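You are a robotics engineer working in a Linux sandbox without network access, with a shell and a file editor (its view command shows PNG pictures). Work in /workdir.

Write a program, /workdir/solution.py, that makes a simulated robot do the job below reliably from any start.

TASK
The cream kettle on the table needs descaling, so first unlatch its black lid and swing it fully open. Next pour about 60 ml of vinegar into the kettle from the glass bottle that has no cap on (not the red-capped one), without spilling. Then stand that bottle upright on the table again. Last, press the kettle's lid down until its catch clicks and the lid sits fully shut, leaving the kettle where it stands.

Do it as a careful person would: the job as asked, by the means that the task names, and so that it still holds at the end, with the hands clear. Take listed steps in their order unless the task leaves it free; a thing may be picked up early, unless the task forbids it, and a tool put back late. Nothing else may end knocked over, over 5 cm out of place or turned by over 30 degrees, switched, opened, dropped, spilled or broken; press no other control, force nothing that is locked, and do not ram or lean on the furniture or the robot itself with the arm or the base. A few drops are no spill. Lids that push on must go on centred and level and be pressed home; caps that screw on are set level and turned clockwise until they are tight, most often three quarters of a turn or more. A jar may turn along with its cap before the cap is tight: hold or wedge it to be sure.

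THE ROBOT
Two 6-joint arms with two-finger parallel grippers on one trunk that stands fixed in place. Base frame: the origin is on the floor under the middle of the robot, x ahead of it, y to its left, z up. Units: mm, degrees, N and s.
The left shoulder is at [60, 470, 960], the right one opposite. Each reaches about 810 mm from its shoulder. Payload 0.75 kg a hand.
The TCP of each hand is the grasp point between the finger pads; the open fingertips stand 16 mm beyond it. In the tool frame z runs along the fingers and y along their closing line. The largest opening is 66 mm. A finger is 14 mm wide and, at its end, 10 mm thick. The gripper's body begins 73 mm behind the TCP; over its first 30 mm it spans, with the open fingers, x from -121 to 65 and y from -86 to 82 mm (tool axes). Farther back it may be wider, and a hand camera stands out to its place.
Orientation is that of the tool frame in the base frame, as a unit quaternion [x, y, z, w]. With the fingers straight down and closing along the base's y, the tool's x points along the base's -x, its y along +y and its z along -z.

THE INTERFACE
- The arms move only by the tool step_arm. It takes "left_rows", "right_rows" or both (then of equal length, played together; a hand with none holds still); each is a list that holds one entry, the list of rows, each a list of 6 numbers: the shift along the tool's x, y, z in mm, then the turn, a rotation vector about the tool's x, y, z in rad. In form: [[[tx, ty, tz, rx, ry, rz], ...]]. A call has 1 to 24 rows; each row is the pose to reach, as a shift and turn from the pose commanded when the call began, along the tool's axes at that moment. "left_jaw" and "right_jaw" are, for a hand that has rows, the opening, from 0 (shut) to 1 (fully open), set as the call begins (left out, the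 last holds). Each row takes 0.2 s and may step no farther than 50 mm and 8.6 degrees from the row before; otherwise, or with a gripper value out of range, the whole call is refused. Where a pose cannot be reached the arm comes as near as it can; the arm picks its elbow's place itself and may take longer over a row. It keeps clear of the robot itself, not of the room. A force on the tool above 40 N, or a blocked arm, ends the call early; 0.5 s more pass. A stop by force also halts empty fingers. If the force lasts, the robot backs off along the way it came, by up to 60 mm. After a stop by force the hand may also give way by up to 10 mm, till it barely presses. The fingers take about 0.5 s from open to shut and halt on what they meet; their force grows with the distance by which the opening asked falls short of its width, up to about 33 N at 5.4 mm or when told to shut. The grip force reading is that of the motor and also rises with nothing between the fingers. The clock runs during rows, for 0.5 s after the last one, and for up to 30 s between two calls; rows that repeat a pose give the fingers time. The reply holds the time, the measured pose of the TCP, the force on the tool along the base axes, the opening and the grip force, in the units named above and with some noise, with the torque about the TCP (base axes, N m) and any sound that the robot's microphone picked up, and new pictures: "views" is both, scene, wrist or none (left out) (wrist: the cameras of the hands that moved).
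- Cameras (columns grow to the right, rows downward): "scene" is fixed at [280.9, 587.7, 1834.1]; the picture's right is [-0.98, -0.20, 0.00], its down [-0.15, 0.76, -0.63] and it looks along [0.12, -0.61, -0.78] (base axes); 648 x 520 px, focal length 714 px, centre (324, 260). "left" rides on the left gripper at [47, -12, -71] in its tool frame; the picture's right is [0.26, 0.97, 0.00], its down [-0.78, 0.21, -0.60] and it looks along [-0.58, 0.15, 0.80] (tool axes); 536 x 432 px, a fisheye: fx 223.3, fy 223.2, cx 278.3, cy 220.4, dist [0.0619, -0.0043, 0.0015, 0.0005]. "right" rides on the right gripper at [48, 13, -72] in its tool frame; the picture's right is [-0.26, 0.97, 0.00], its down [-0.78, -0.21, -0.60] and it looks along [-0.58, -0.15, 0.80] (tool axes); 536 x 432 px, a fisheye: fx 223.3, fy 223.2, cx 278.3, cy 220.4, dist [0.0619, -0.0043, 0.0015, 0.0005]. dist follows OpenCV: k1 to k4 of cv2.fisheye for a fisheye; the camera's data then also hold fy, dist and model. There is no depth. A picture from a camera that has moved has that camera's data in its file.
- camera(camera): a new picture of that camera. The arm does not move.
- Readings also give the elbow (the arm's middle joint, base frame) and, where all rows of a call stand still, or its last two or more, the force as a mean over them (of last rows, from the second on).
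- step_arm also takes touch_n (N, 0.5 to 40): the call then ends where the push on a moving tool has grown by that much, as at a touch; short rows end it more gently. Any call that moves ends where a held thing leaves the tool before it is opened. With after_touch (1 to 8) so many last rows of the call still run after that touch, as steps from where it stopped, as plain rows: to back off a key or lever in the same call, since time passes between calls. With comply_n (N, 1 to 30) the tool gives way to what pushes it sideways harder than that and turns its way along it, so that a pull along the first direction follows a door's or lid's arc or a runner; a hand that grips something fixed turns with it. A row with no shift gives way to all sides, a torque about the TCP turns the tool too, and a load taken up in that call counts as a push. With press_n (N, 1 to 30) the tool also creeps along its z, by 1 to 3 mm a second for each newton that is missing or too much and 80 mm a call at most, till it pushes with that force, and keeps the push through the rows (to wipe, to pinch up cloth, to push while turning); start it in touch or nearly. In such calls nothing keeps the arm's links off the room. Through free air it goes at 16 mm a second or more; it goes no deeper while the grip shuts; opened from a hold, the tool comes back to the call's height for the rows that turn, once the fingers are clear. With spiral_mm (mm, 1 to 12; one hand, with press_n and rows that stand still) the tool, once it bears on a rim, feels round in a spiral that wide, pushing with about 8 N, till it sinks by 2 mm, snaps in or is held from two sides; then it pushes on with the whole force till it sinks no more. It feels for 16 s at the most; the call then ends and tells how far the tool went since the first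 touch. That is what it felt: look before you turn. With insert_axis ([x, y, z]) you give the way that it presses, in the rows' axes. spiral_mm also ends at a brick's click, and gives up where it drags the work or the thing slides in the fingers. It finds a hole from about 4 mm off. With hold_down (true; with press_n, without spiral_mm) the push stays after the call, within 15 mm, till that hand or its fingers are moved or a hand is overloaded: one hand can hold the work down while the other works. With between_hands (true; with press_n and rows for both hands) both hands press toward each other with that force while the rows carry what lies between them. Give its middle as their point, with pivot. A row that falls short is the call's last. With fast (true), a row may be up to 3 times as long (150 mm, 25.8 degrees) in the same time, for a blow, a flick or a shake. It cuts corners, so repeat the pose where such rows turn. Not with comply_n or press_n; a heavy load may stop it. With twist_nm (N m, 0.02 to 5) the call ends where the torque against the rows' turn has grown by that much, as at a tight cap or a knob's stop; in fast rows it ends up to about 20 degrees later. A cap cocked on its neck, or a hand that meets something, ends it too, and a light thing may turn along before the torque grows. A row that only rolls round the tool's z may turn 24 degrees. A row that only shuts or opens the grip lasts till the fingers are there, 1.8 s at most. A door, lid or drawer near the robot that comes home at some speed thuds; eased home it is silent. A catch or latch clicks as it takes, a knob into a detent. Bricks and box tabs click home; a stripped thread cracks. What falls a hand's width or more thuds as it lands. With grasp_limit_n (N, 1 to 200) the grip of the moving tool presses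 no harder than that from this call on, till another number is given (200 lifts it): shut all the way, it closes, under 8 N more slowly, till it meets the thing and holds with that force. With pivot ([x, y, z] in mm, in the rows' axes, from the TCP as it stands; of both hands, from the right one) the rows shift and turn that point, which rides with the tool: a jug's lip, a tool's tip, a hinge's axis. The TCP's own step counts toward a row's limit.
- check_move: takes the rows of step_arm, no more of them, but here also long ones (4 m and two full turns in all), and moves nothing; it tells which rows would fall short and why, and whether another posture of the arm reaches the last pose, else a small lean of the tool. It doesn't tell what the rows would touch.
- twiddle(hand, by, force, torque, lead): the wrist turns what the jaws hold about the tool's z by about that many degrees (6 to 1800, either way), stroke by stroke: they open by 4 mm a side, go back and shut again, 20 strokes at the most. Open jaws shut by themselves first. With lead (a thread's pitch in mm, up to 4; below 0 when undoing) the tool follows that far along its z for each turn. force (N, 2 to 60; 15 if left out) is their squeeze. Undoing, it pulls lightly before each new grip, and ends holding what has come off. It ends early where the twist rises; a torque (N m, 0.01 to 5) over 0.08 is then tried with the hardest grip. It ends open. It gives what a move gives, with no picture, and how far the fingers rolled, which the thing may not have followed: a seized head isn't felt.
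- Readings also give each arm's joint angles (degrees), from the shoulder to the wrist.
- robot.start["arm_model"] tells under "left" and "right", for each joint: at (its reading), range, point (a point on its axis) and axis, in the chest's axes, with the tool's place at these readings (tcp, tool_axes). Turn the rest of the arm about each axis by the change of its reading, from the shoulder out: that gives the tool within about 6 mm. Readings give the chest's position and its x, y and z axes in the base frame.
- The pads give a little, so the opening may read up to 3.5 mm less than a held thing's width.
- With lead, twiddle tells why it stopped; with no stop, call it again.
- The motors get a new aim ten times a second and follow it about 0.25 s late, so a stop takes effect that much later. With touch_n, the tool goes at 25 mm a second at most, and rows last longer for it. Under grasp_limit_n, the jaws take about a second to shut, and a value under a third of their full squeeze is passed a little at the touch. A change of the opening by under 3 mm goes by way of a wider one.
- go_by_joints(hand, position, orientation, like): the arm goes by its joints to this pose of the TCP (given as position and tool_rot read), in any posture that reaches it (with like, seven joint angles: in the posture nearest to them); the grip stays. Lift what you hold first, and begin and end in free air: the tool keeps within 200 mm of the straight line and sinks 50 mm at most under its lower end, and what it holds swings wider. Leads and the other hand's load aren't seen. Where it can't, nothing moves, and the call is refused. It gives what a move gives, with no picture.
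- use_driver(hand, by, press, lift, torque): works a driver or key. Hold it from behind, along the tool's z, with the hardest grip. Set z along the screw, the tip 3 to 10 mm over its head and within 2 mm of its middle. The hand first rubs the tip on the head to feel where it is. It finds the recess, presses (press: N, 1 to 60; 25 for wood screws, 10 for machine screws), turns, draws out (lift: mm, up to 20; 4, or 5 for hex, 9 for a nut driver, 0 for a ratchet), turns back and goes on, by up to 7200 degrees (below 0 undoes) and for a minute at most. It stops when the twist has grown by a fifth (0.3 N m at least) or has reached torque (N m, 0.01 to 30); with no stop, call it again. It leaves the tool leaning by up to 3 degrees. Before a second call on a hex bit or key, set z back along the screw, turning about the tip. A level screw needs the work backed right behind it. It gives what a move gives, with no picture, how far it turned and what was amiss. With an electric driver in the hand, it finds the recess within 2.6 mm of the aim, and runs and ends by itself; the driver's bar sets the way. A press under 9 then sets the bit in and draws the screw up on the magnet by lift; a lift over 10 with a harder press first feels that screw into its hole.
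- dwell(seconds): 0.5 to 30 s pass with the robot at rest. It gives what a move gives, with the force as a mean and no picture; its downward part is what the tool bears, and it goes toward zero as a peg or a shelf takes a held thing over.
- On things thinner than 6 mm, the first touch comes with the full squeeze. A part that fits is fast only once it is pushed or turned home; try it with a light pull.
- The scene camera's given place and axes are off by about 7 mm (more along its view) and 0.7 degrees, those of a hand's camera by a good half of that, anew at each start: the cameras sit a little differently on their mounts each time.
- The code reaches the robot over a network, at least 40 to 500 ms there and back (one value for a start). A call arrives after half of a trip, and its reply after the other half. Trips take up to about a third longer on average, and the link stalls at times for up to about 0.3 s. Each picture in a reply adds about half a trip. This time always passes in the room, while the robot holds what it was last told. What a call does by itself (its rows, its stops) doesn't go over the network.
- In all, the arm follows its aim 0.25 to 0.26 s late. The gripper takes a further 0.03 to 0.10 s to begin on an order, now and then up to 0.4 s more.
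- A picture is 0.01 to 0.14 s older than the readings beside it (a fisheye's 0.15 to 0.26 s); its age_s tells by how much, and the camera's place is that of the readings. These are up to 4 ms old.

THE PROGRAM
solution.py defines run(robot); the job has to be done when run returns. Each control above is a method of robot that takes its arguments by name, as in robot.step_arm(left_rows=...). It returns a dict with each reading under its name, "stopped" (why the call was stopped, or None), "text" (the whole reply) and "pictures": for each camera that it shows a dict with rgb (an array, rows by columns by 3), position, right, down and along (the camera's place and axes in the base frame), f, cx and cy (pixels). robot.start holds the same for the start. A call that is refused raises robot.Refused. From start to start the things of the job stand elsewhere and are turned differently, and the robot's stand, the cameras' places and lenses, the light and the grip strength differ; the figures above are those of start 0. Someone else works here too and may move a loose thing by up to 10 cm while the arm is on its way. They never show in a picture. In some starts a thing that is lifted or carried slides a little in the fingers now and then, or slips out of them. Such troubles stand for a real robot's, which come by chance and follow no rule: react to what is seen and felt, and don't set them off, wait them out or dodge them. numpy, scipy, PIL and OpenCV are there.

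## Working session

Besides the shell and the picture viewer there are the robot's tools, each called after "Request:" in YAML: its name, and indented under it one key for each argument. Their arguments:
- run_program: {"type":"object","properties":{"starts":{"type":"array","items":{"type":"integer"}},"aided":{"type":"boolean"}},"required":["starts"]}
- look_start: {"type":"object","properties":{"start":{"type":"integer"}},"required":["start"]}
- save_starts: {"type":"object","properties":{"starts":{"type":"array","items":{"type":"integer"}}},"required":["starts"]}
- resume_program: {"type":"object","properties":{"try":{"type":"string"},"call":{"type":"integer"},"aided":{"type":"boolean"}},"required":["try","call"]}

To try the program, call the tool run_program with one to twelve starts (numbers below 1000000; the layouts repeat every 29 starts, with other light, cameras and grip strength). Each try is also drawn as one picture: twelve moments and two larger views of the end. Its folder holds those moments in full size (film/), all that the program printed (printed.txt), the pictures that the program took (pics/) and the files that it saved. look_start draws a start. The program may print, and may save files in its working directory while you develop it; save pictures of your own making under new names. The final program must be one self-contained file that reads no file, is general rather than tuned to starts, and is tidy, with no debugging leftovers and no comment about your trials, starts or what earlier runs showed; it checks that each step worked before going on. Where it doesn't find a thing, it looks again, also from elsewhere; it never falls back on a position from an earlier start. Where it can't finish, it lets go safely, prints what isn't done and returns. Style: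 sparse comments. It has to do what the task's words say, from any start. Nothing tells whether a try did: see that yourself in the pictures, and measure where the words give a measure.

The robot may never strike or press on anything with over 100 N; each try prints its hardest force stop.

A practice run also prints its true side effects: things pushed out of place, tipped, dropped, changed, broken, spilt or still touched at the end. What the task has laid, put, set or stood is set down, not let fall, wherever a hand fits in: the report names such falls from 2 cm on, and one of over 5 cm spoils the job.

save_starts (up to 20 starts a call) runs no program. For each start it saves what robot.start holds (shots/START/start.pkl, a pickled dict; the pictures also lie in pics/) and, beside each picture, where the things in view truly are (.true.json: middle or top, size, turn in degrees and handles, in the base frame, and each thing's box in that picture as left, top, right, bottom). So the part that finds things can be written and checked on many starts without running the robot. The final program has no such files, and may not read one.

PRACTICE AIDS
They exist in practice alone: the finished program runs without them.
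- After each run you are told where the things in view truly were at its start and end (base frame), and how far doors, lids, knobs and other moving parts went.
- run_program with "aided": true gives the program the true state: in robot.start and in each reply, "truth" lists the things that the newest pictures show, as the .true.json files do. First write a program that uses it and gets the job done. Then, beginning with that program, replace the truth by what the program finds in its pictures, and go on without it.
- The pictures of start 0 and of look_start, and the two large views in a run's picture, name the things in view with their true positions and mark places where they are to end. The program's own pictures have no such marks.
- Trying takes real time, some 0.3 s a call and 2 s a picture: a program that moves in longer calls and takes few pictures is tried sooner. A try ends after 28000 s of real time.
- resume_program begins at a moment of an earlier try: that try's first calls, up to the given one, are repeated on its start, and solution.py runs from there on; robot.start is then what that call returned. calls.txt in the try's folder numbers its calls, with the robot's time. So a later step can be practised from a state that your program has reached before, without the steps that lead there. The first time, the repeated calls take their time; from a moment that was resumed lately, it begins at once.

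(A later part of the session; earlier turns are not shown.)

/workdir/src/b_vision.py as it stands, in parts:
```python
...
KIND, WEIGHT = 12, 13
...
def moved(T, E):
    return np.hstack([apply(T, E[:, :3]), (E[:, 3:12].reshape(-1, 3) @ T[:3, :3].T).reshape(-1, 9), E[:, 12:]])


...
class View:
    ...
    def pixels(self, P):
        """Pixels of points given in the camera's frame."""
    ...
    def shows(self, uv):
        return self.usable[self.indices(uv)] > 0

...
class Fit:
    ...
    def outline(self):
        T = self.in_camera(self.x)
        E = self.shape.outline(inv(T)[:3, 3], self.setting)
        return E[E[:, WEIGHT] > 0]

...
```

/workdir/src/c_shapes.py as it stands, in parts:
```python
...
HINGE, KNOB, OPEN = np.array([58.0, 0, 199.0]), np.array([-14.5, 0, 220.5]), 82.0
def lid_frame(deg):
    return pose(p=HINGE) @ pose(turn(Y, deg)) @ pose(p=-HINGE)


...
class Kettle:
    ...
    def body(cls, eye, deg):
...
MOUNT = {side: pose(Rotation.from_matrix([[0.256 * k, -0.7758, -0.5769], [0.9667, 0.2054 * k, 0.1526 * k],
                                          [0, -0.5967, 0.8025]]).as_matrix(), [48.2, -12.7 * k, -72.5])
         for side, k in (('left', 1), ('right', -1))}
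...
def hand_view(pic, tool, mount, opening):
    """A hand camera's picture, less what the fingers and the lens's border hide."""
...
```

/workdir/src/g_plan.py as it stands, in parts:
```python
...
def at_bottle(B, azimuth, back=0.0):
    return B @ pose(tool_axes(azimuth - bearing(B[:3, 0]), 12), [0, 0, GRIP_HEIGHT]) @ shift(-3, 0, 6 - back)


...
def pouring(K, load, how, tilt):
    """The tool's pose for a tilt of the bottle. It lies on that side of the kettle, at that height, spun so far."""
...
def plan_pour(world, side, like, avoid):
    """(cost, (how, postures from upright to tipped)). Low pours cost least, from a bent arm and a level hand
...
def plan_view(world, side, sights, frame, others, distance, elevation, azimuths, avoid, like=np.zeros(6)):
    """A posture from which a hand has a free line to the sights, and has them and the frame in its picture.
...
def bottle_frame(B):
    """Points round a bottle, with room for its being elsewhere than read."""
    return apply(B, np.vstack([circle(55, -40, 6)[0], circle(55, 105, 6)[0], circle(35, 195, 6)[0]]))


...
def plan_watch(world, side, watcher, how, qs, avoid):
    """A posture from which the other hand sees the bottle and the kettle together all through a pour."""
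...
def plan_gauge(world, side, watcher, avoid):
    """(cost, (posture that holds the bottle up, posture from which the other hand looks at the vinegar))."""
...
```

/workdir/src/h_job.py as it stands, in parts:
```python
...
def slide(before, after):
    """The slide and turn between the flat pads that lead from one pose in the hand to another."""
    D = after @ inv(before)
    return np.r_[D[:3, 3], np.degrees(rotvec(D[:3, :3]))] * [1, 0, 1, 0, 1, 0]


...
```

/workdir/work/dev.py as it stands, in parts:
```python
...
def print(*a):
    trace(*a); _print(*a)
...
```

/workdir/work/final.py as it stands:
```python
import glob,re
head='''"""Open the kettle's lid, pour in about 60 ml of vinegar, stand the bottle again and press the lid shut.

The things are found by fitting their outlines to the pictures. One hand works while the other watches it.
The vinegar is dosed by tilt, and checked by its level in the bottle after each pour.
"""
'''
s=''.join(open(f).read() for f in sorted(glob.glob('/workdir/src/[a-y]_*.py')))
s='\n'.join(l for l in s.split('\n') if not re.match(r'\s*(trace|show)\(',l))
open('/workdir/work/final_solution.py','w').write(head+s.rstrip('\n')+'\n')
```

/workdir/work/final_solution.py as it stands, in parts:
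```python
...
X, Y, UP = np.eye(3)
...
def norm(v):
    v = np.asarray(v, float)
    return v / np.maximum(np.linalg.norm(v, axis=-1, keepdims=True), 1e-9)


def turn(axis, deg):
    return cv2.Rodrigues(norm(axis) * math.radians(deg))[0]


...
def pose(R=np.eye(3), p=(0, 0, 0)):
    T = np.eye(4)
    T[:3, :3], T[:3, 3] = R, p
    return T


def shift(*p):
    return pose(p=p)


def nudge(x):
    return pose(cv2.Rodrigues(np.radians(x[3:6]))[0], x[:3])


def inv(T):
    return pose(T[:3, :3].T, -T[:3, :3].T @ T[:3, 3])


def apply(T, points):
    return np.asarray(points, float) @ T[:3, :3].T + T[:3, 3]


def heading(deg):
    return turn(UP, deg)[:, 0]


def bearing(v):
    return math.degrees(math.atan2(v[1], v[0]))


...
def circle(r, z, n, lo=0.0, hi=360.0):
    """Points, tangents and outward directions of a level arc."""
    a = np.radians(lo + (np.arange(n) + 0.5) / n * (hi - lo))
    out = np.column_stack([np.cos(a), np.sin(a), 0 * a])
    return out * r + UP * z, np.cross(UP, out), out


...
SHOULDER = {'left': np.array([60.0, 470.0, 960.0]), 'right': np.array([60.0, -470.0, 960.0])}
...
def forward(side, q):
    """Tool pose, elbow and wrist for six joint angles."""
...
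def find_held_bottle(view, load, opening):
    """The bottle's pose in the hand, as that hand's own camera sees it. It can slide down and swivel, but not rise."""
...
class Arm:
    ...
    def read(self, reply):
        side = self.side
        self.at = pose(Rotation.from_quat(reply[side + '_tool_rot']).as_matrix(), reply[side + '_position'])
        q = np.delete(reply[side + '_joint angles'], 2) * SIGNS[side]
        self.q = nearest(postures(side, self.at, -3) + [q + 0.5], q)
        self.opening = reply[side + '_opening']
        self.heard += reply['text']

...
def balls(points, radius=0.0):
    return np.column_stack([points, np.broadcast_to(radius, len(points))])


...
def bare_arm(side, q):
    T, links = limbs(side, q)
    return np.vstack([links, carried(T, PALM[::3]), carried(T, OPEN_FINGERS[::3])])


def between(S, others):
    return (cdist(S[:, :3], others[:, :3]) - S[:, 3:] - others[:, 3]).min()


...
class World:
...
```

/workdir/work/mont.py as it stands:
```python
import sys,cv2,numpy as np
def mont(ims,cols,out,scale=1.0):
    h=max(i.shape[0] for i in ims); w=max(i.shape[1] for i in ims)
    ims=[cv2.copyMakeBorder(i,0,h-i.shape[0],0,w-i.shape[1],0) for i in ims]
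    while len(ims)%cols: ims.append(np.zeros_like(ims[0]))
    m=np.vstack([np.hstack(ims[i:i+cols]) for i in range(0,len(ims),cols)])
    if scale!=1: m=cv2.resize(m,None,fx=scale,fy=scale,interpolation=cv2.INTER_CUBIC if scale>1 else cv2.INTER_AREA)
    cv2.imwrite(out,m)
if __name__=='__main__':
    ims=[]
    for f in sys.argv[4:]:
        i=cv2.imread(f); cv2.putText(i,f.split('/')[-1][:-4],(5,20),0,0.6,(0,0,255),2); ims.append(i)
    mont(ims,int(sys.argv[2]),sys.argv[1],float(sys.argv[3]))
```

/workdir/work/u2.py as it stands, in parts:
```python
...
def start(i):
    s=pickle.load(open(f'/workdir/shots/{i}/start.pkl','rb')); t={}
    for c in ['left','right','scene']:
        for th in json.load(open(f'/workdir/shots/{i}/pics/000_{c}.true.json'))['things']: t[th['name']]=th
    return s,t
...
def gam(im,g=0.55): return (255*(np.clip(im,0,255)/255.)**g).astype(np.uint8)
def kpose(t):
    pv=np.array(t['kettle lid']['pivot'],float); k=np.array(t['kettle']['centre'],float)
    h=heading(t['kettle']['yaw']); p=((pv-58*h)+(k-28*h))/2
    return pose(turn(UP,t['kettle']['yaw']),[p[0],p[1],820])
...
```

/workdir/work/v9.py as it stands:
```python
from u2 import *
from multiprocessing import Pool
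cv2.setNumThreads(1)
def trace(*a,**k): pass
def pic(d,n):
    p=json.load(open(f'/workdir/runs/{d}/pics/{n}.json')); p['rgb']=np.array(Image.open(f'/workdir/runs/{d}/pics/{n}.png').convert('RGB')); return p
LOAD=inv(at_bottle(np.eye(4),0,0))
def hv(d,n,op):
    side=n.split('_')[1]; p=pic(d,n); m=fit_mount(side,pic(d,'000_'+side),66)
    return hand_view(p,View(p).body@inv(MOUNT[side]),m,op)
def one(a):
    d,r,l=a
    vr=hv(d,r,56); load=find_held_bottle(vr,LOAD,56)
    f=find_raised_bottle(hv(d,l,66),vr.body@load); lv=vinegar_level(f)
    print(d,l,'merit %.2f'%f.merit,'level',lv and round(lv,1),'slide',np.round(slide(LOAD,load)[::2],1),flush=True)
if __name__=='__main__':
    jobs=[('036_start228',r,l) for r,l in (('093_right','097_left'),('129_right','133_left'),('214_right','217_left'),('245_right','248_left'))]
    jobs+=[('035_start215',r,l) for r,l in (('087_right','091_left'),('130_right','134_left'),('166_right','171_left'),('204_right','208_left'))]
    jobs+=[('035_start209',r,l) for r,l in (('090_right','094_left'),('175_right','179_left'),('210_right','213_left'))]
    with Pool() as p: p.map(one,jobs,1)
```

```bash
cd /workdir/work && cat > v10.py <<'E'
import glob,cv2,numpy as np,os
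fs=sorted(glob.glob('/workdir/runs/036_start226/pics/*_left.png'))
fs=[f for f in fs if 85<int(os.path.basename(f)[:3])<215][:20]
ims=[]
for f in fs:
    im=cv2.resize((255*(cv2.imread(f)/255.)**0.75).astype(np.uint8),None,fx=0.72,fy=0.72,interpolation=cv2.INTER_AREA)
    cv2.putText(im,os.path.basename(f)[:-4],(4,18),0,0.6,(0,0,255),1,cv2.LINE_AA); ims.append(im)
ims+=[ims[0]*0]*(-len(ims)%5)
cv2.imwrite('v10.jpg',np.vstack([np.hstack(ims[i:i+5]) for i in range(0,len(ims),5)]),[1,90])
E
python v10.py; cd /workdir; python work/lint.py solution.py; cmp solution.py runs/036_start226/solution.py && echo "same file as tried"; grep -n -E "open\(|pickle|truth|trace\(|show\(|imwrite|\.save" solution.py; cat runs/033_start*/printed.txt runs/035_start*/printed.txt runs/036_start*/printed.txt | cut -c1-70 | sort | uniq -c
```

```text
attributes never read set()
same file as tried
      1 Done; poured about 54 ml.
      3 Done; poured about 55 ml.
      3 Done; poured about 56 ml.
      2 Done; poured about 57 ml.
      2 Done; poured about 58 ml.
      8 Done; poured about 59 ml.
      4 Done; poured about 60 ml.
      5 Done; poured about 61 ml.
      2 Done; poured about 63 ml.
      1 Done; poured about 64 ml.
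      1 Done; poured about 67 ml.
      1 Done; poured about 68 ml.
      1 Done; poured about 72 ml.
      1 Trouble: stopped in row 3 (left hand): the force on the tool passed it
      3 Trouble: the left hand cannot see the bottle over the kettle
      1 Trouble: the left hand cannot see the vinegar
```

View /workdir/work/v10.jpg

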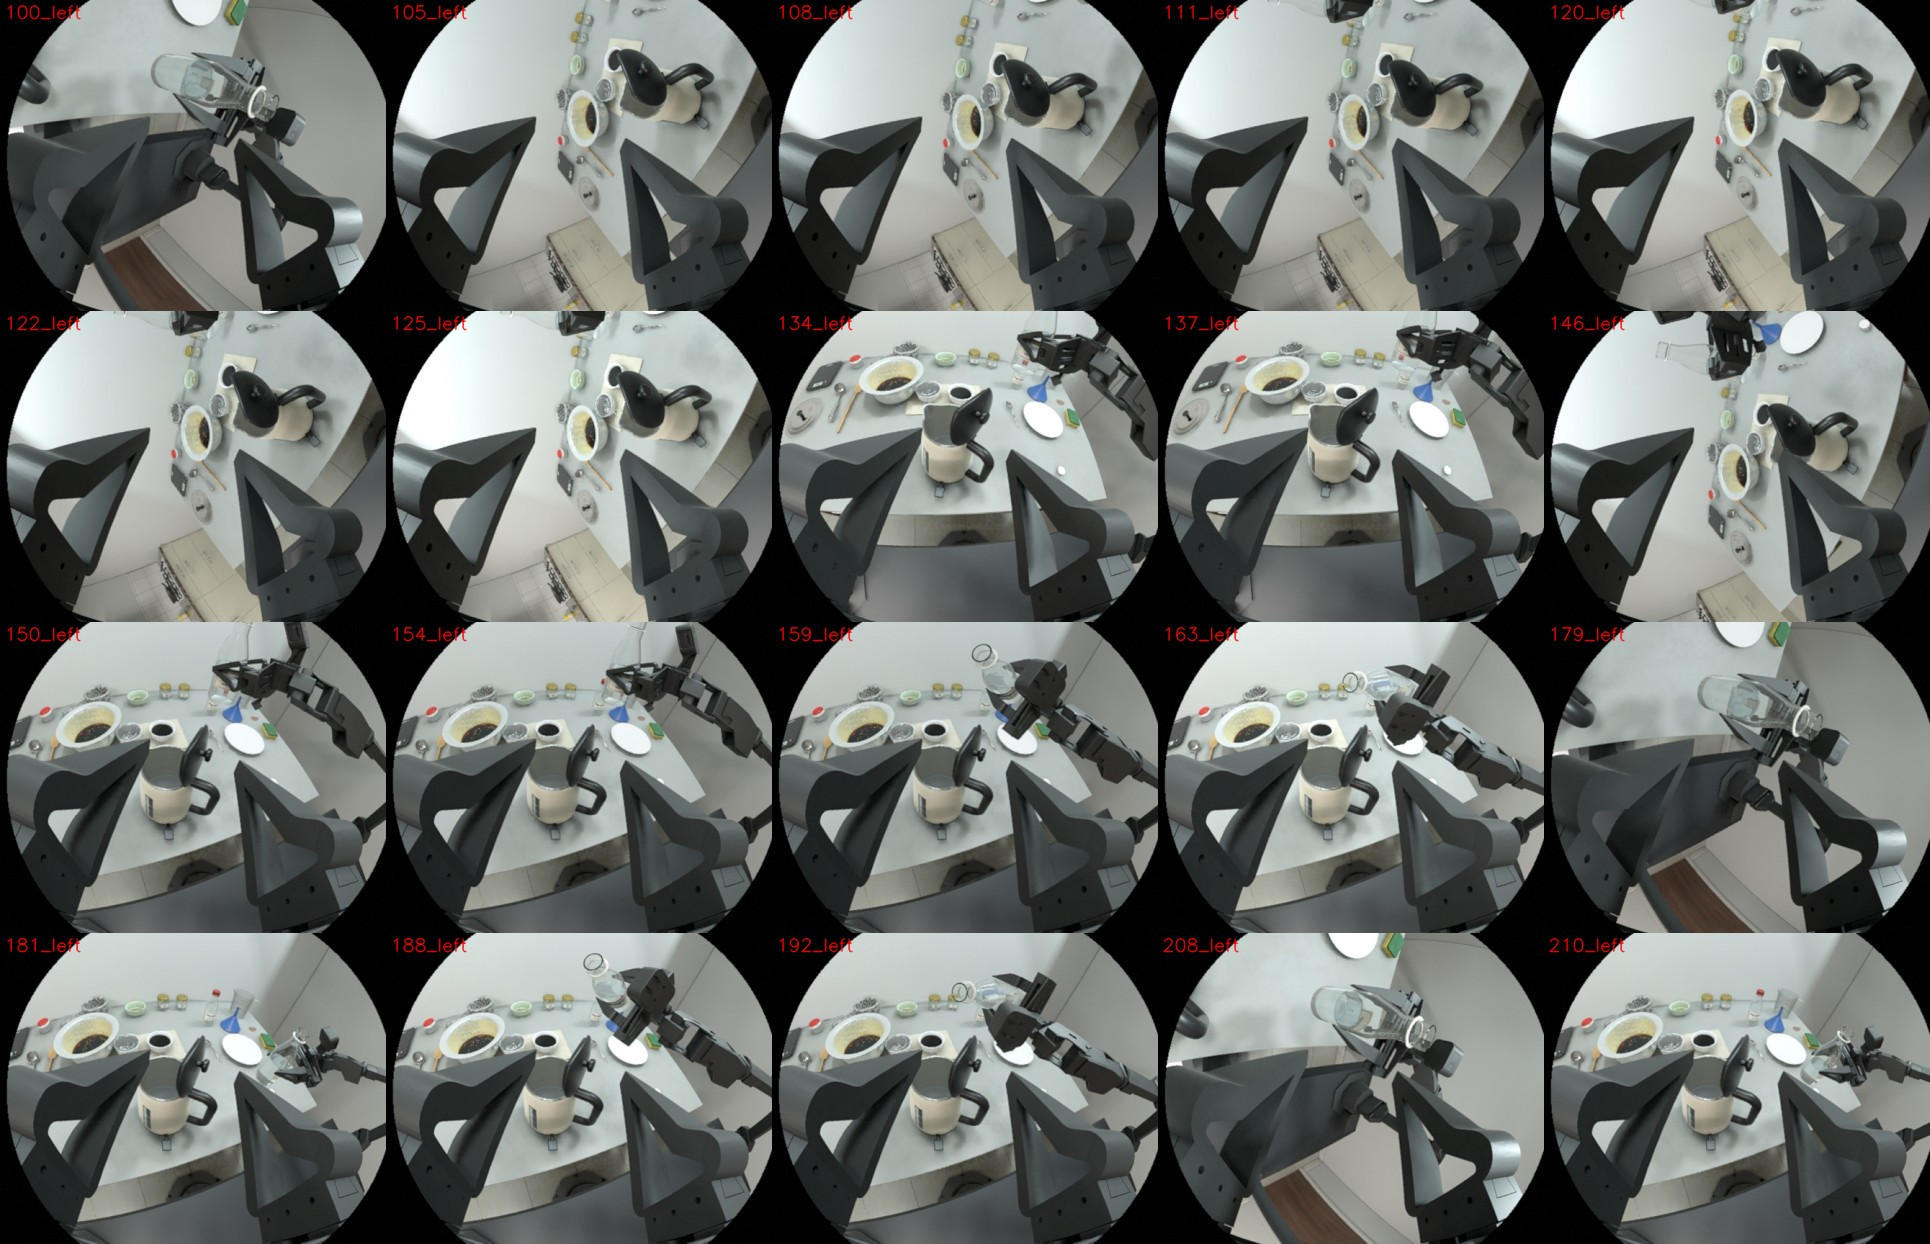

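```bash
cd /workdir/work && nproc && ls ../shots | wc -l && grep -n "def plan_view" -A32 ../src/*.py | head -5 && cat > t_cut.py <<'E'
from u2 import *
from multiprocessing import Pool
cv2.setNumThreads(1)
def trace(*a,**k): pass
if len(sys.argv)>2: exec(open(sys.argv[2]).read())
LOAD=inv(at_bottle(np.eye(4),0,0))
s0,_=start(0)
LENS={c:hand_view(s0['pictures'][c],np.eye(4),MOUNT[c],66) for c in SHOULDER}
def shown(world,watcher,q,T,shape,setting,rng):
    out=[]
    for _ in range(12):
        C=inv(forward(watcher,q)[0]@nudge(rng.normal(size=6)*[5,5,5,2.5,2.5,2.5])@MOUNT[watcher])@T
        E=shape.outline(inv(C)[:3,3],setting); E=moved(C,E[E[:,WEIGHT]>0]); L=LENS[watcher]
        out.append(E[:,WEIGHT]@L.shows(L.pixels(E[:,:3]))/E[:,WEIGHT].sum())
    return np.mean(out)
def one(a):
    i,k=a; rng=np.random.default_rng(i*100+k); s,t=start(i); w=World(LENS)
    K=kpose(t); n=0 if k==0 else 1
    K=shift(*rng.normal(size=2)*n*(12 if k<3 else 40),0)@K@pose(turn(UP,rng.normal()*n*(3 if k<3 else 30)))
    w.kettle.place,w.kettle.setting,w.holder=K,OPEN,'right'
    w.load=nudge([n*rng.uniform(0,12),0,0,0,n*rng.normal()*3,0])@LOAD
    t0=time.process_time(); g=plan_gauge(w,'right','left',[]); p=plan_pour(w,'right',g[1][0],[])
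    if not p: return i,k,None
    how,qs=p[1]; t0=time.process_time(); v=plan_watch(w,'right','left',how,qs,[]); dt=time.process_time()-t0
    if not v: return i,k,None
    q=v[1]; B=[pouring(K,w.load,how,tl)@w.load for tl in (0,55,77)]
    eye=(forward('left',q)[0]@MOUNT['left'])[:3,3]
    return i,k,[how[2],v[0]]+[shown(w,'left',q,b,Bottle,-1,rng) for b in B]+[shown(w,'left',q,K,Kettle,OPEN,rng),np.linalg.norm(eye-apply(B[2],[0,0,120])),dt],q
if __name__=='__main__':
    with Pool() as p: R=p.map(one,[(i,k) for i in range(29) for k in range(4)],1)
    pickle.dump(R,open(sys.argv[1],'wb'))
    print('no plan',[r[:2] for r in R if r[2] is None])
    for r in R:
        if r[2] and min(r[2][2:6])<0.8: print(r[:2],np.round(r[2],2))
    A=np.array([r[2] for r in R if r[2]]); print('mean',A.mean(0).round(2)); print('min',A.min(0).round(2)); print('max',A.max(0).round(2))
E
time python t_cut.py cut0.pkl
```

```text
2
40
../src/g_plan.py:188:def plan_view(world, side, sights, frame, others, distance, elevation, azimuths, avoid, like=np.zeros(6)):
../src/g_plan.py-189-    """A posture from which a hand has a free line to the sights, and has them and the frame in its picture.
../src/g_plan.py-190-    The azimuths, from the sights to the camera, come with their costs; avoid lists hand places that saw badly."""
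../src/g_plan.py-191-    frame, lens = np.vstack([sights, frame]), world.lenses[side]
../src/g_plan.py-192-    target = (frame.min(0) + frame.max(0)) / 2
no plan [(1, 2)]
(2, 0) [260.     3.62   0.94   0.93   0.97   0.63 322.23   0.38]
(2, 2) [250.     2.87   0.94   0.97   0.99   0.76 323.54   0.18]
(3, 0) [240.    19.22   1.     0.99   1.     0.49 335.62   0.66]
(3, 2) [260.    10.46   1.     1.     1.     0.78 325.39   0.49]
(4, 0) [240.     5.85   0.99   1.     1.     0.66 321.63   0.38]
(4, 1) [240.     2.07   0.97   0.99   1.     0.46 329.5    0.36]
(4, 2) [250.     2.18   0.98   0.99   1.     0.48 326.1    0.5 ]
(5, 3) [350.     4.38   0.61   1.     1.     0.63 299.86   0.51]
(6, 3) [350.     4.76   0.61   1.     1.     0.6  298.71   0.45]
(8, 1) [350.     4.36   0.6    1.     1.     0.61 301.04   0.43]
(8, 2) [360.     4.62   0.64   1.     1.     0.62 295.92   0.38]
(9, 0) [240.     9.82   1.     1.     1.     0.63 334.72   0.41]
(10, 1) [360.     2.76   0.86   1.     1.     0.58 301.35   0.32]
(10, 3) [350.     4.48   0.55   1.     1.     0.6  295.5    0.43]
(11, 3) [250.    13.87   1.     1.     1.     0.37 333.01   0.5 ]
(12, 3) [350.     4.68   0.59   1.     1.     0.55 296.55   0.45]
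(14, 0) [240.    10.28   1.     1.     1.     0.64 336.55   0.41]
(14, 1) [240.     8.57   1.     1.     1.     0.71 334.25   0.46]
(14, 2) [250.    10.09   1.     1.     1.     0.63 334.05   0.41]
(14, 3) [240.     2.87   1.     1.     1.     0.62 330.45   0.25]
(16, 0) [350.     5.14   0.59   1.     1.     0.6  298.49   0.55]
(16, 1) [350.     5.34   0.52   1.     1.     1.   299.15   0.51]
(16, 2) [350.     5.24   0.66   1.     1.     0.59 299.79   0.5 ]
(16, 3) [340.     3.72   0.6    1.     1.     0.64 302.6    0.39]
(17, 0) [280.     3.51   1.     0.98   1.     0.42 315.06   0.39]
(17, 1) [260.     4.11   0.97   1.     1.     0.62 318.7    0.39]
(17, 2) [260.     4.06   0.98   1.     1.     0.62 318.69   0.39]
(17, 3) [260.    10.52   1.     1.     1.     0.75 325.36   0.41]
(18, 1) [250.     3.33   0.94   0.95   0.98   0.65 322.77   0.33]
(18, 2) [280.     3.86   0.9    0.89   0.9    0.7  318.67   0.34]
(19, 0) [240.    10.26   1.     1.     1.     0.65 328.78   0.53]
(19, 1) [260.    10.43   0.95   0.95   1.     0.52 321.59   0.43]
(20, 0) [250.     7.61   1.     1.     1.     0.77 331.83   0.85]
(20, 1) [340.     5.36   0.72   1.     1.     0.52 304.87   0.51]
(20, 2) [240.     8.9    0.98   0.99   0.98   0.46 327.99   0.58]
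(20, 3) [340.     5.96   0.64   1.     1.     0.66 297.65   0.61]
(21, 0) [260.     4.63   0.91   0.92   0.96   0.55 322.82   0.51]
(21, 1) [260.     5.4    0.89   0.9    0.94   0.56 323.01   0.57]
(21, 3) [290.     3.99   0.95   0.98   0.98   0.46 316.01   0.88]
(22, 2) [350.     4.41   0.64   1.     1.     0.64 300.81   0.35]
(24, 3) [250.     8.25   0.96   0.94   0.97   0.68 319.37   0.6 ]
(25, 1) [280.     3.82   0.97   0.99   1.     0.57 321.74   0.48]
(25, 3) [280.     3.58   1.     1.     1.     0.67 322.04   0.67]
(27, 1) [250.     3.24   1.     1.     1.     0.72 326.28   0.37]
(28, 0) [240.     9.91   1.     1.     1.     0.64 331.77   0.35]
(28, 1) [240.    10.02   1.     1.     1.     0.63 330.45   0.41]
(28, 2) [260.     9.87   1.     1.     1.     0.63 327.16   0.37]
(28, 3) [260.     3.31   0.88   1.     1.     0.76 319.88   0.4 ]
mean [301.83   5.35   0.92   0.97   0.98   0.8  311.85   0.42]
min [240.     2.07   0.52   0.89   0.9    0.37 292.42   0.14]
max [360.    19.22   1.     1.     1.     1.   336.55   0.88]
real	5m8.365s
user	9m17.600s
sys	0m2.778s
```

```bash
cd /workdir/work && cat > t_cut1.py <<'E'
import sys; sys.argv=sys.argv[:1]
from t_cut import *
def case(a):
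    i,k=a; rng=np.random.default_rng(i*100+k); s,t=start(i); w=World(LENS)
    K=kpose(t); n=0 if k==0 else 1; big=k==3
    K=shift(*rng.normal(size=2)*n*(40 if big else 12),0)@K@pose(turn(UP,rng.normal()*n*(30 if big else 3)))
    w.kettle.place,w.kettle.setting,w.holder=K,OPEN,'right'
    w.load=nudge([n*rng.uniform(0,12),0,0,0,n*rng.normal()*3,0])@LOAD
    p=plan_pour(w,'right',LIKE,[])
    return p and (i,k,K,w.load,*p[1])
w=World(LENS); w.kettle.place,w.kettle.setting,w.holder,w.load=kpose(start(23)[1]),OPEN,'right',LOAD
LIKE=plan_gauge(w,'right','left',[])[1][0]
if __name__=='__main__':
    with Pool() as p: R=p.map(case,[(i,k) for i in range(29) for k in range(4)]+[(23,k) for k in range(4,24)],1)
    pickle.dump([r for r in R if r],open('cut_cases.pkl','wb')); print(len(R),sum(r is None for r in R))
    for r in R:
        if r and r[0]==23: print(r[1],r[4])
E
time python t_cut1.py
```

```text
136 1
0 (70, 90, 350)
1 (80, 90, 350)
2 (80, 90, 350)
3 (340, -90, 350)
4 (70, 90, 350)
5 (70, 90, 350)
6 (80, 90, 350)
7 (80, 90, 350)
8 (340, -90, 350)
9 (80, 90, 350)
10 (80, 90, 350)
11 (70, 90, 350)
12 (80, 90, 350)
13 (300, -105, 340)
14 (70, 90, 350)
15 (70, 90, 350)
16 (70, 90, 350)
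17 (80, 90, 350)
18 (80, 90, 350)
19 (80, 90, 350)
20 (80, 90, 350)
21 (70, 90, 350)
22 (290, -105, 340)
23 (70, 90, 350)
real	2m21.597s
user	4m15.683s
sys	0m0.387s
```

```bash
cd /workdir/work && cat > t_cut2.py <<'E'
import sys; VAR=sys.argv[1:]; sys.argv=sys.argv[:1]
import t_cut; from t_cut import *
CASES=pickle.load(open('cut_cases.pkl','rb'))
def watch(world,side,watcher,how,qs,avoid,gain,rep):
    K = world.kettle.place
    upright, tipped = (pouring(K, world.load, how, tilt) @ world.load for tilt in (0, 77))
    sights = np.vstack([apply(tipped, np.outer([20, 110, 140, 165, 183], UP)), apply(K, [[0, 0, 215]])])
    up=[bottle_frame(upright)[6::2],bottle_frame(upright)[6:],bottle_frame(upright)][rep]
    frame = np.vstack([up, bottle_frame(tipped)[6:],
                       apply(K, circle(60, 190, 6)[0]), apply(K @ lid_frame(OPEN), [KNOB, [-40, 0, 197]])])
    return plan_view(world, watcher, sights, frame, np.vstack([bare_arm(side, q) for q in qs[::2]]), 310+gain*(how[2]-240), 28,
                     [(8 * abs(heading(azimuth) @ tipped[:3, 2]), azimuth) for azimuth in range(0, 360, 15)], avoid)
def one(a):
    (i,k,K,load,how,qs),v=a; rng=np.random.default_rng(1); w=World(LENS)
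    w.kettle.place,w.kettle.setting,w.holder,w.load=K,OPEN,'right',load
    v=plan_watch(w,'right','left',how,qs,[]) if v is None else watch(w,'right','left',how,qs,[],*v)
    if not v: return None
    q=v[1]; B=[pouring(K,w.load,how,tl)@w.load for tl in (0,55,77)]
    eye=(forward('left',q)[0]@MOUNT['left'])[:3,3]
    arm=bare_arm('right',qs[5]); hid=np.mean([between(balls(np.linspace(p,eye,16)[2:-2]),arm)<10 for p in apply(B[2],np.outer([20,110,140,165,183],UP))])
    return [how[2],v[0]]+[shown(w,'left',q,b,Bottle,-1,rng) for b in B]+[shown(w,'left',q,K,Kettle,OPEN,rng),np.linalg.norm(eye-apply(B[2],[0,0,120])),hid]
if __name__=='__main__':
  for v in VAR:
    with Pool() as p: R=p.map(one,[(c,eval(v)) for c in CASES],1)
    A=np.array([r for r in R if r]); hi=A[:,0]>=320
    print(v,'none',sum(r is None for r in R),'upright<0.45:',(A[:,2]<.45).sum(),'<0.75:',(A[:,2]<.75).sum(),'kettle<0.5:',(A[:,5]<.5).sum())
    print('   high mean',A[hi].mean(0).round(2),'min',A[hi].min(0).round(2)); print('   low  mean',A[~hi].mean(0).round(2),'min',A[~hi].min(0).round(2),flush=True)
    print('   worst',[(c[:2],round(r[2],2)) for c,r in zip(CASES,R) if r and r[2]<.5])
E
time python t_cut2.py None "(0,1)" "(0.35,0)" "(0.35,1)" "(0.5,1)"
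```

```text
None none 0 upright<0.45: 0 <0.75: 13 kettle<0.5: 7
   high mean [348.33   5.62   0.9    0.96   0.98   0.9  300.67   0.01] min [330.     3.45   0.51   0.89   0.91   0.51 292.42   0.  ]
   low  mean [256.49   6.2    0.97   0.98   0.99   0.73 324.36   0.01] min [240.     2.37   0.87   0.88   0.9    0.37 315.06   0.  ]
   worst []
(0,1) none 0 upright<0.45: 0 <0.75: 5 kettle<0.5: 5
   high mean [348.33   5.96   0.97   0.99   0.99   0.86 300.31   0.01] min [330.     3.93   0.71   0.92   0.95   0.59 291.94   0.  ]
   low  mean [256.49   6.14   0.98   0.98   0.99   0.71 325.01   0.01] min [240.     2.67   0.89   0.91   0.93   0.37 314.73   0.  ]
   worst []
(0.35,0) none 0 upright<0.45: 0 <0.75: 3 kettle<0.5: 6
   high mean [348.33   5.59   0.97   0.99   1.     0.93 338.96   0.01] min [330.     3.     0.6    0.94   0.93   0.48 328.05   0.  ]
   low  mean [256.49   6.41   0.98   0.98   0.99   0.73 330.61   0.01] min [240.     2.37   0.87   0.9    0.9    0.46 321.63   0.  ]
   worst []
(0.35,1) none 0 upright<0.45: 0 <0.75: 1 kettle<0.5: 7
   high mean [348.33   6.22   0.98   0.98   0.99   0.89 337.91   0.06] min [330.     2.73   0.6    0.94   0.95   0.4  327.59   0.  ]
   low  mean [256.49   6.04   0.98   0.99   0.99   0.74 330.74   0.01] min [240.     2.67   0.91   0.91   0.93   0.48 322.85   0.  ]
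   worst []
(0.5,1) none 0 upright<0.45: 0 <0.75: 0 kettle<0.5: 13
   high mean [348.33   6.35   1.     1.     1.     0.84 354.07   0.09] min [330.     2.77   0.91   0.96   0.94   0.43 341.08   0.  ]
   low  mean [256.49   6.12   0.99   0.99   0.99   0.73 333.26   0.01] min [240.     2.67   0.94   0.92   0.93   0.45 323.6    0.  ]
   worst []
real	5m20.587s
user	9m28.744s
sys	0m13.553s
```

```bash
cd /workdir/work && ls ../runs/036_start226/pics | grep png | sed 's/.png//' | tr '\n' ' ' | cut -c1-1200; cat > v11.py <<'E'
import sys; sys.argv=sys.argv[:1]
from v9 import *
d='036_start226'; K=kpose(start(23)[1]); ims=[]
names=[os.path.basename(f)[:-4] for f in sorted(glob.glob(f'/workdir/runs/{d}/pics/*.png'))]
for l in ('111_left','125_left','137_left','154_left'):
    r=[n for n in names[:names.index(l)] if 'right' in n][-1]
    vr=hv(d,r,56); load=find_held_bottle(vr,LOAD,56); B=vr.body@load; v=hv(d,l,66)
    print(l,r,'bottle in kettle frame',apply(inv(K)@B,[0,0,75]).round(0),'bearing',round(bearing(apply(inv(K)@B,[0,0,75]))),'eye',apply(inv(K)@v.body@v.mount,[0,0,0]).round(0),'slide',slide(LOAD,load)[::2].round(1), 'tcp',v.body[:3,3].round(0))
    im=gam(v.rgb[:,:,::-1],.75); im=cv2.copyMakeBorder(im,80,0,0,0,0)
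    for T,sh,st in ((B,Bottle,-1),(K,Kettle,OPEN)):
        C=inv(v.body@v.mount)@T; E=sh.outline(inv(C)[:3,3],st); E=moved(C,E[E[:,WEIGHT]>0])
        for u in v.pixels(E[:,:3]): cv2.circle(im,(int(u[0]),int(u[1])+80),1,(0,0,255),-1)
    for u in v.pixels(apply(inv(v.body@v.mount),bottle_frame(B)[6::2])): cv2.circle(im,(int(u[0]),int(u[1])+80),3,(0,255,0),-1)
    ims.append(im)
cv2.imwrite('v11.jpg',np.vstack([np.hstack(ims[:2]),np.hstack(ims[2:])]),[1,92])
E
python v11.py
```

```text
000_left 000_right 000_scene 001_scene 005_right 008_right 009_left 013_left 020_left 025_left 029_right 031_right 034_right 036_right 039_right 041_right 044_right 046_right 049_right 051_right 059_right 063_right 070_scene 073_right 077_right 079_right 081_right 083_right 088_right 091_right 094_right 096_right 100_left 105_left 108_left 110_right 111_left 116_scene 120_left 122_left 123_right 125_left 130_scene 134_left 136_right 137_left 142_scene 146_left 150_left 153_right 154_left 158_right 159_left 162_right 163_left 177_right 179_left 181_left 187_right 188_left 191_right 192_left 205_right 208_left 210_left 215_right 216_left 220_right 221_left 236_right 238_left 241_right 243_right 261_right 264_scene 267_right 270_right 271_left 273_left 275_left 277_left 281_right 283_right 285_right 287_right 289_right 291_right 293_right 295_right 297_right 307_right 310_right 
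111_left 110_right bottle in kettle frame [ 56. 166. 372.] bearing 71 eye [ 196. -101.  518.] slide [ 4.3  0.6 -0.4] tcp [ 291.   92. 1297.]
125_left 123_right bottle in kettle frame [ 53. 165. 369.] bearing 72 eye [ 195. -102.  520.] slide [ 3.3  0.6 -0.3] tcp [ 291.   93. 1299.]
137_left 136_right bottle in kettle frame [ 41. 154. 371.] bearing 75 eye [ 135. -171.  484.] slide [ 3.4  0.6 -0.3] tcp [ 261.  126. 1229.]
154_left 153_right bottle in kettle frame [ 51. 166. 361.] bearing 73 eye [  81. -179.  483.] slide [ 2.9  0.6 -0.2] tcp [ 296.  158. 1233.]
```

View /workdir/work/v11.jpg

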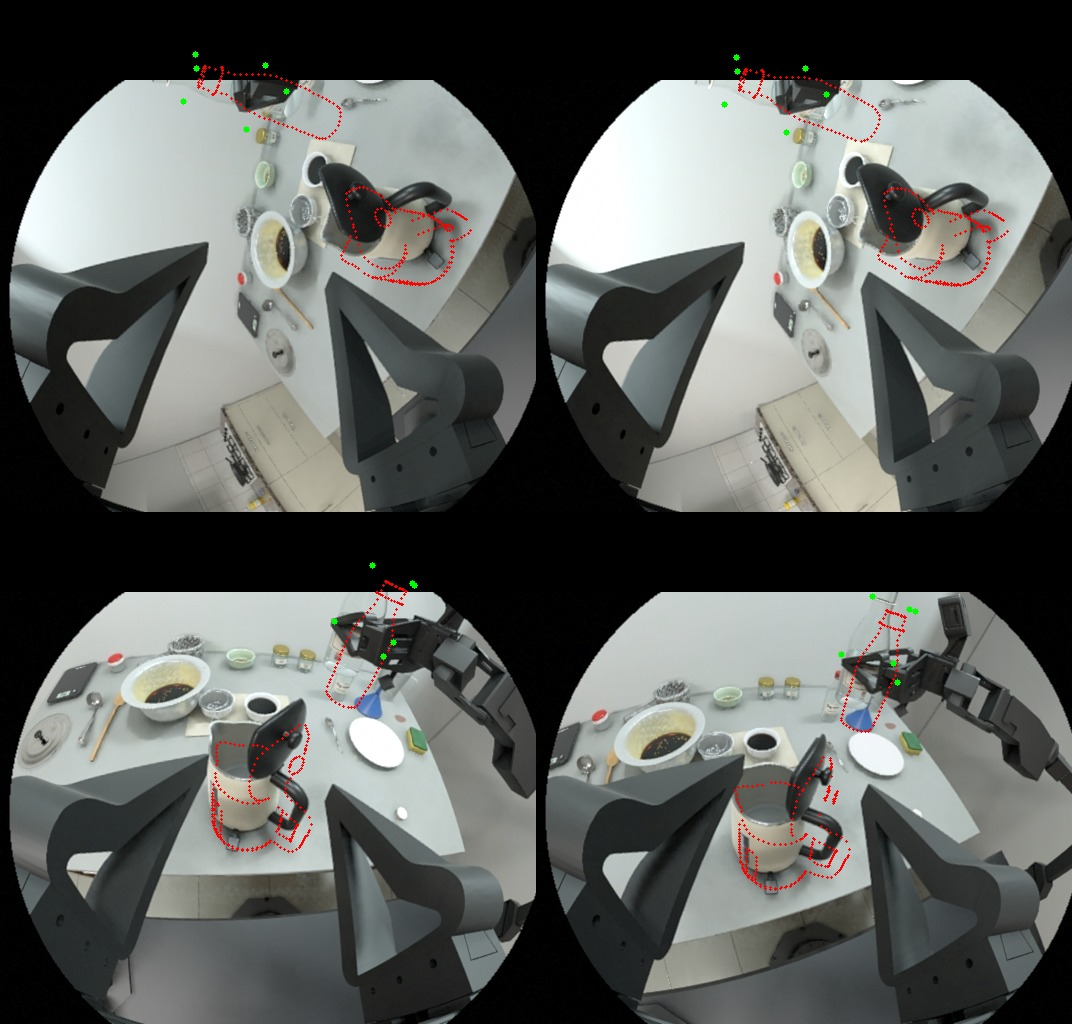

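```bash
cd /workdir/work && cat > t_cut3.py <<'E'
import sys; V=sys.argv[1:]; sys.argv=sys.argv[:1]
from t_cut2 import *
def fails(q,T,shape,setting,least):
    rng=np.random.default_rng(2); L=LENS['left']; C0=forward('left',q)[0]
    E=shape.outline((inv(T)@C0@MOUNT['left'])[:3,3],setting); E=E[E[:,WEIGHT]>0]; n=0
    for _ in range(150):
        C=inv(C0@nudge(rng.normal(size=6)*[6,6,6,4.5,4.5,4.5])@MOUNT['left'])@T
        n+=E[:,WEIGHT]@L.shows(L.pixels(apply(C,E[:,:3])))/E[:,WEIGHT].sum()<least
    return n/150
def one(a):
    (i,k,K,load,how,qs),v=a; w=World(LENS)
    w.kettle.place,w.kettle.setting,w.holder,w.load=K,OPEN,'right',load
    v=plan_watch(w,'right','left',how,qs,[]) if v is None else watch(w,'right','left',how,qs,[],*v)
    if not v: return None
    q=v[1]; B=[pouring(K,w.load,how,tl)@w.load for tl in (0,55,77)]
    eye=(forward('left',q)[0]@MOUNT['left'])[:3,3]
    arm=bare_arm('right',qs[5]); hid=np.mean([between(balls(np.linspace(p,eye,16)[2:-2]),arm)<10 for p in apply(B[2],np.outer([20,110,140,165,183],UP))])
    return [i==23,v[0]]+[fails(q,b,Bottle,-1,.5) for b in B]+[fails(q,K,Kettle,OPEN,.3),np.linalg.norm(eye-apply(B[2],[0,0,120])),hid]
if __name__=='__main__':
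  for v in V:
    with Pool() as p: R=p.map(one,[(c,eval(v)) for c in CASES if c[4][2]>=300],1)
    A=np.array([r for r in R if r],float); m=A[:,0]>0
    print(v,'none',sum(r is None for r in R),'| layout 23',A[m,1:].mean(0).round(3),'| others',A[~m,1:].mean(0).round(3),flush=True)
E
time python t_cut3.py None "(0,1)" "(0.25,1)" "(0.35,0)" "(0.35,1)" "(0.5,0)"
```

```text
None none 0 | layout 23 [  8.349   0.021   0.      0.      0.    305.502   0.033] | others [  4.412   0.067   0.      0.      0.001 298.518   0.   ]
(0,1) none 0 | layout 23 [  8.375   0.004   0.      0.      0.    305.647   0.033] | others [  4.88    0.017   0.      0.      0.001 297.934   0.   ]
(0.25,1) none 0 | layout 23 [  9.953   0.      0.      0.      0.006 332.654   0.083] | others [  4.466   0.008   0.      0.      0.001 324.878   0.   ]
(0.35,0) none 0 | layout 23 [  9.19    0.004   0.      0.      0.006 344.629   0.033] | others [  3.996   0.02    0.      0.      0.    336.445   0.   ]
(0.35,1) none 0 | layout 23 [ 10.828   0.002   0.      0.      0.036 343.121   0.192] | others [  4.176   0.007   0.      0.      0.    335.597   0.   ]
(0.5,0) none 0 | layout 23 [ 10.761   0.008   0.      0.      0.019 363.617   0.133] | others [  3.847   0.009   0.      0.      0.    352.491   0.   ]
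real	2m18.925s
user	4m10.102s
sys	0m1.220s
```

```bash
cd /workdir && cp -r src work/src_033 && sed -i 's/bottle_frame(upright)\[6::2\]/bottle_frame(upright)[6:]/' src/g_plan.py && python work/final.py && python work/lint.py work/final_solution.py && cp work/final_solution.py solution.py && cp solution.py work/solution_037.py && diff work/solution_033.py solution.py
```

```text
attributes never read set()
1179c1179
<     frame = np.vstack([bottle_frame(upright)[6::2], bottle_frame(tipped)[6:],
---
>     frame = np.vstack([bottle_frame(upright)[6:], bottle_frame(tipped)[6:],
```

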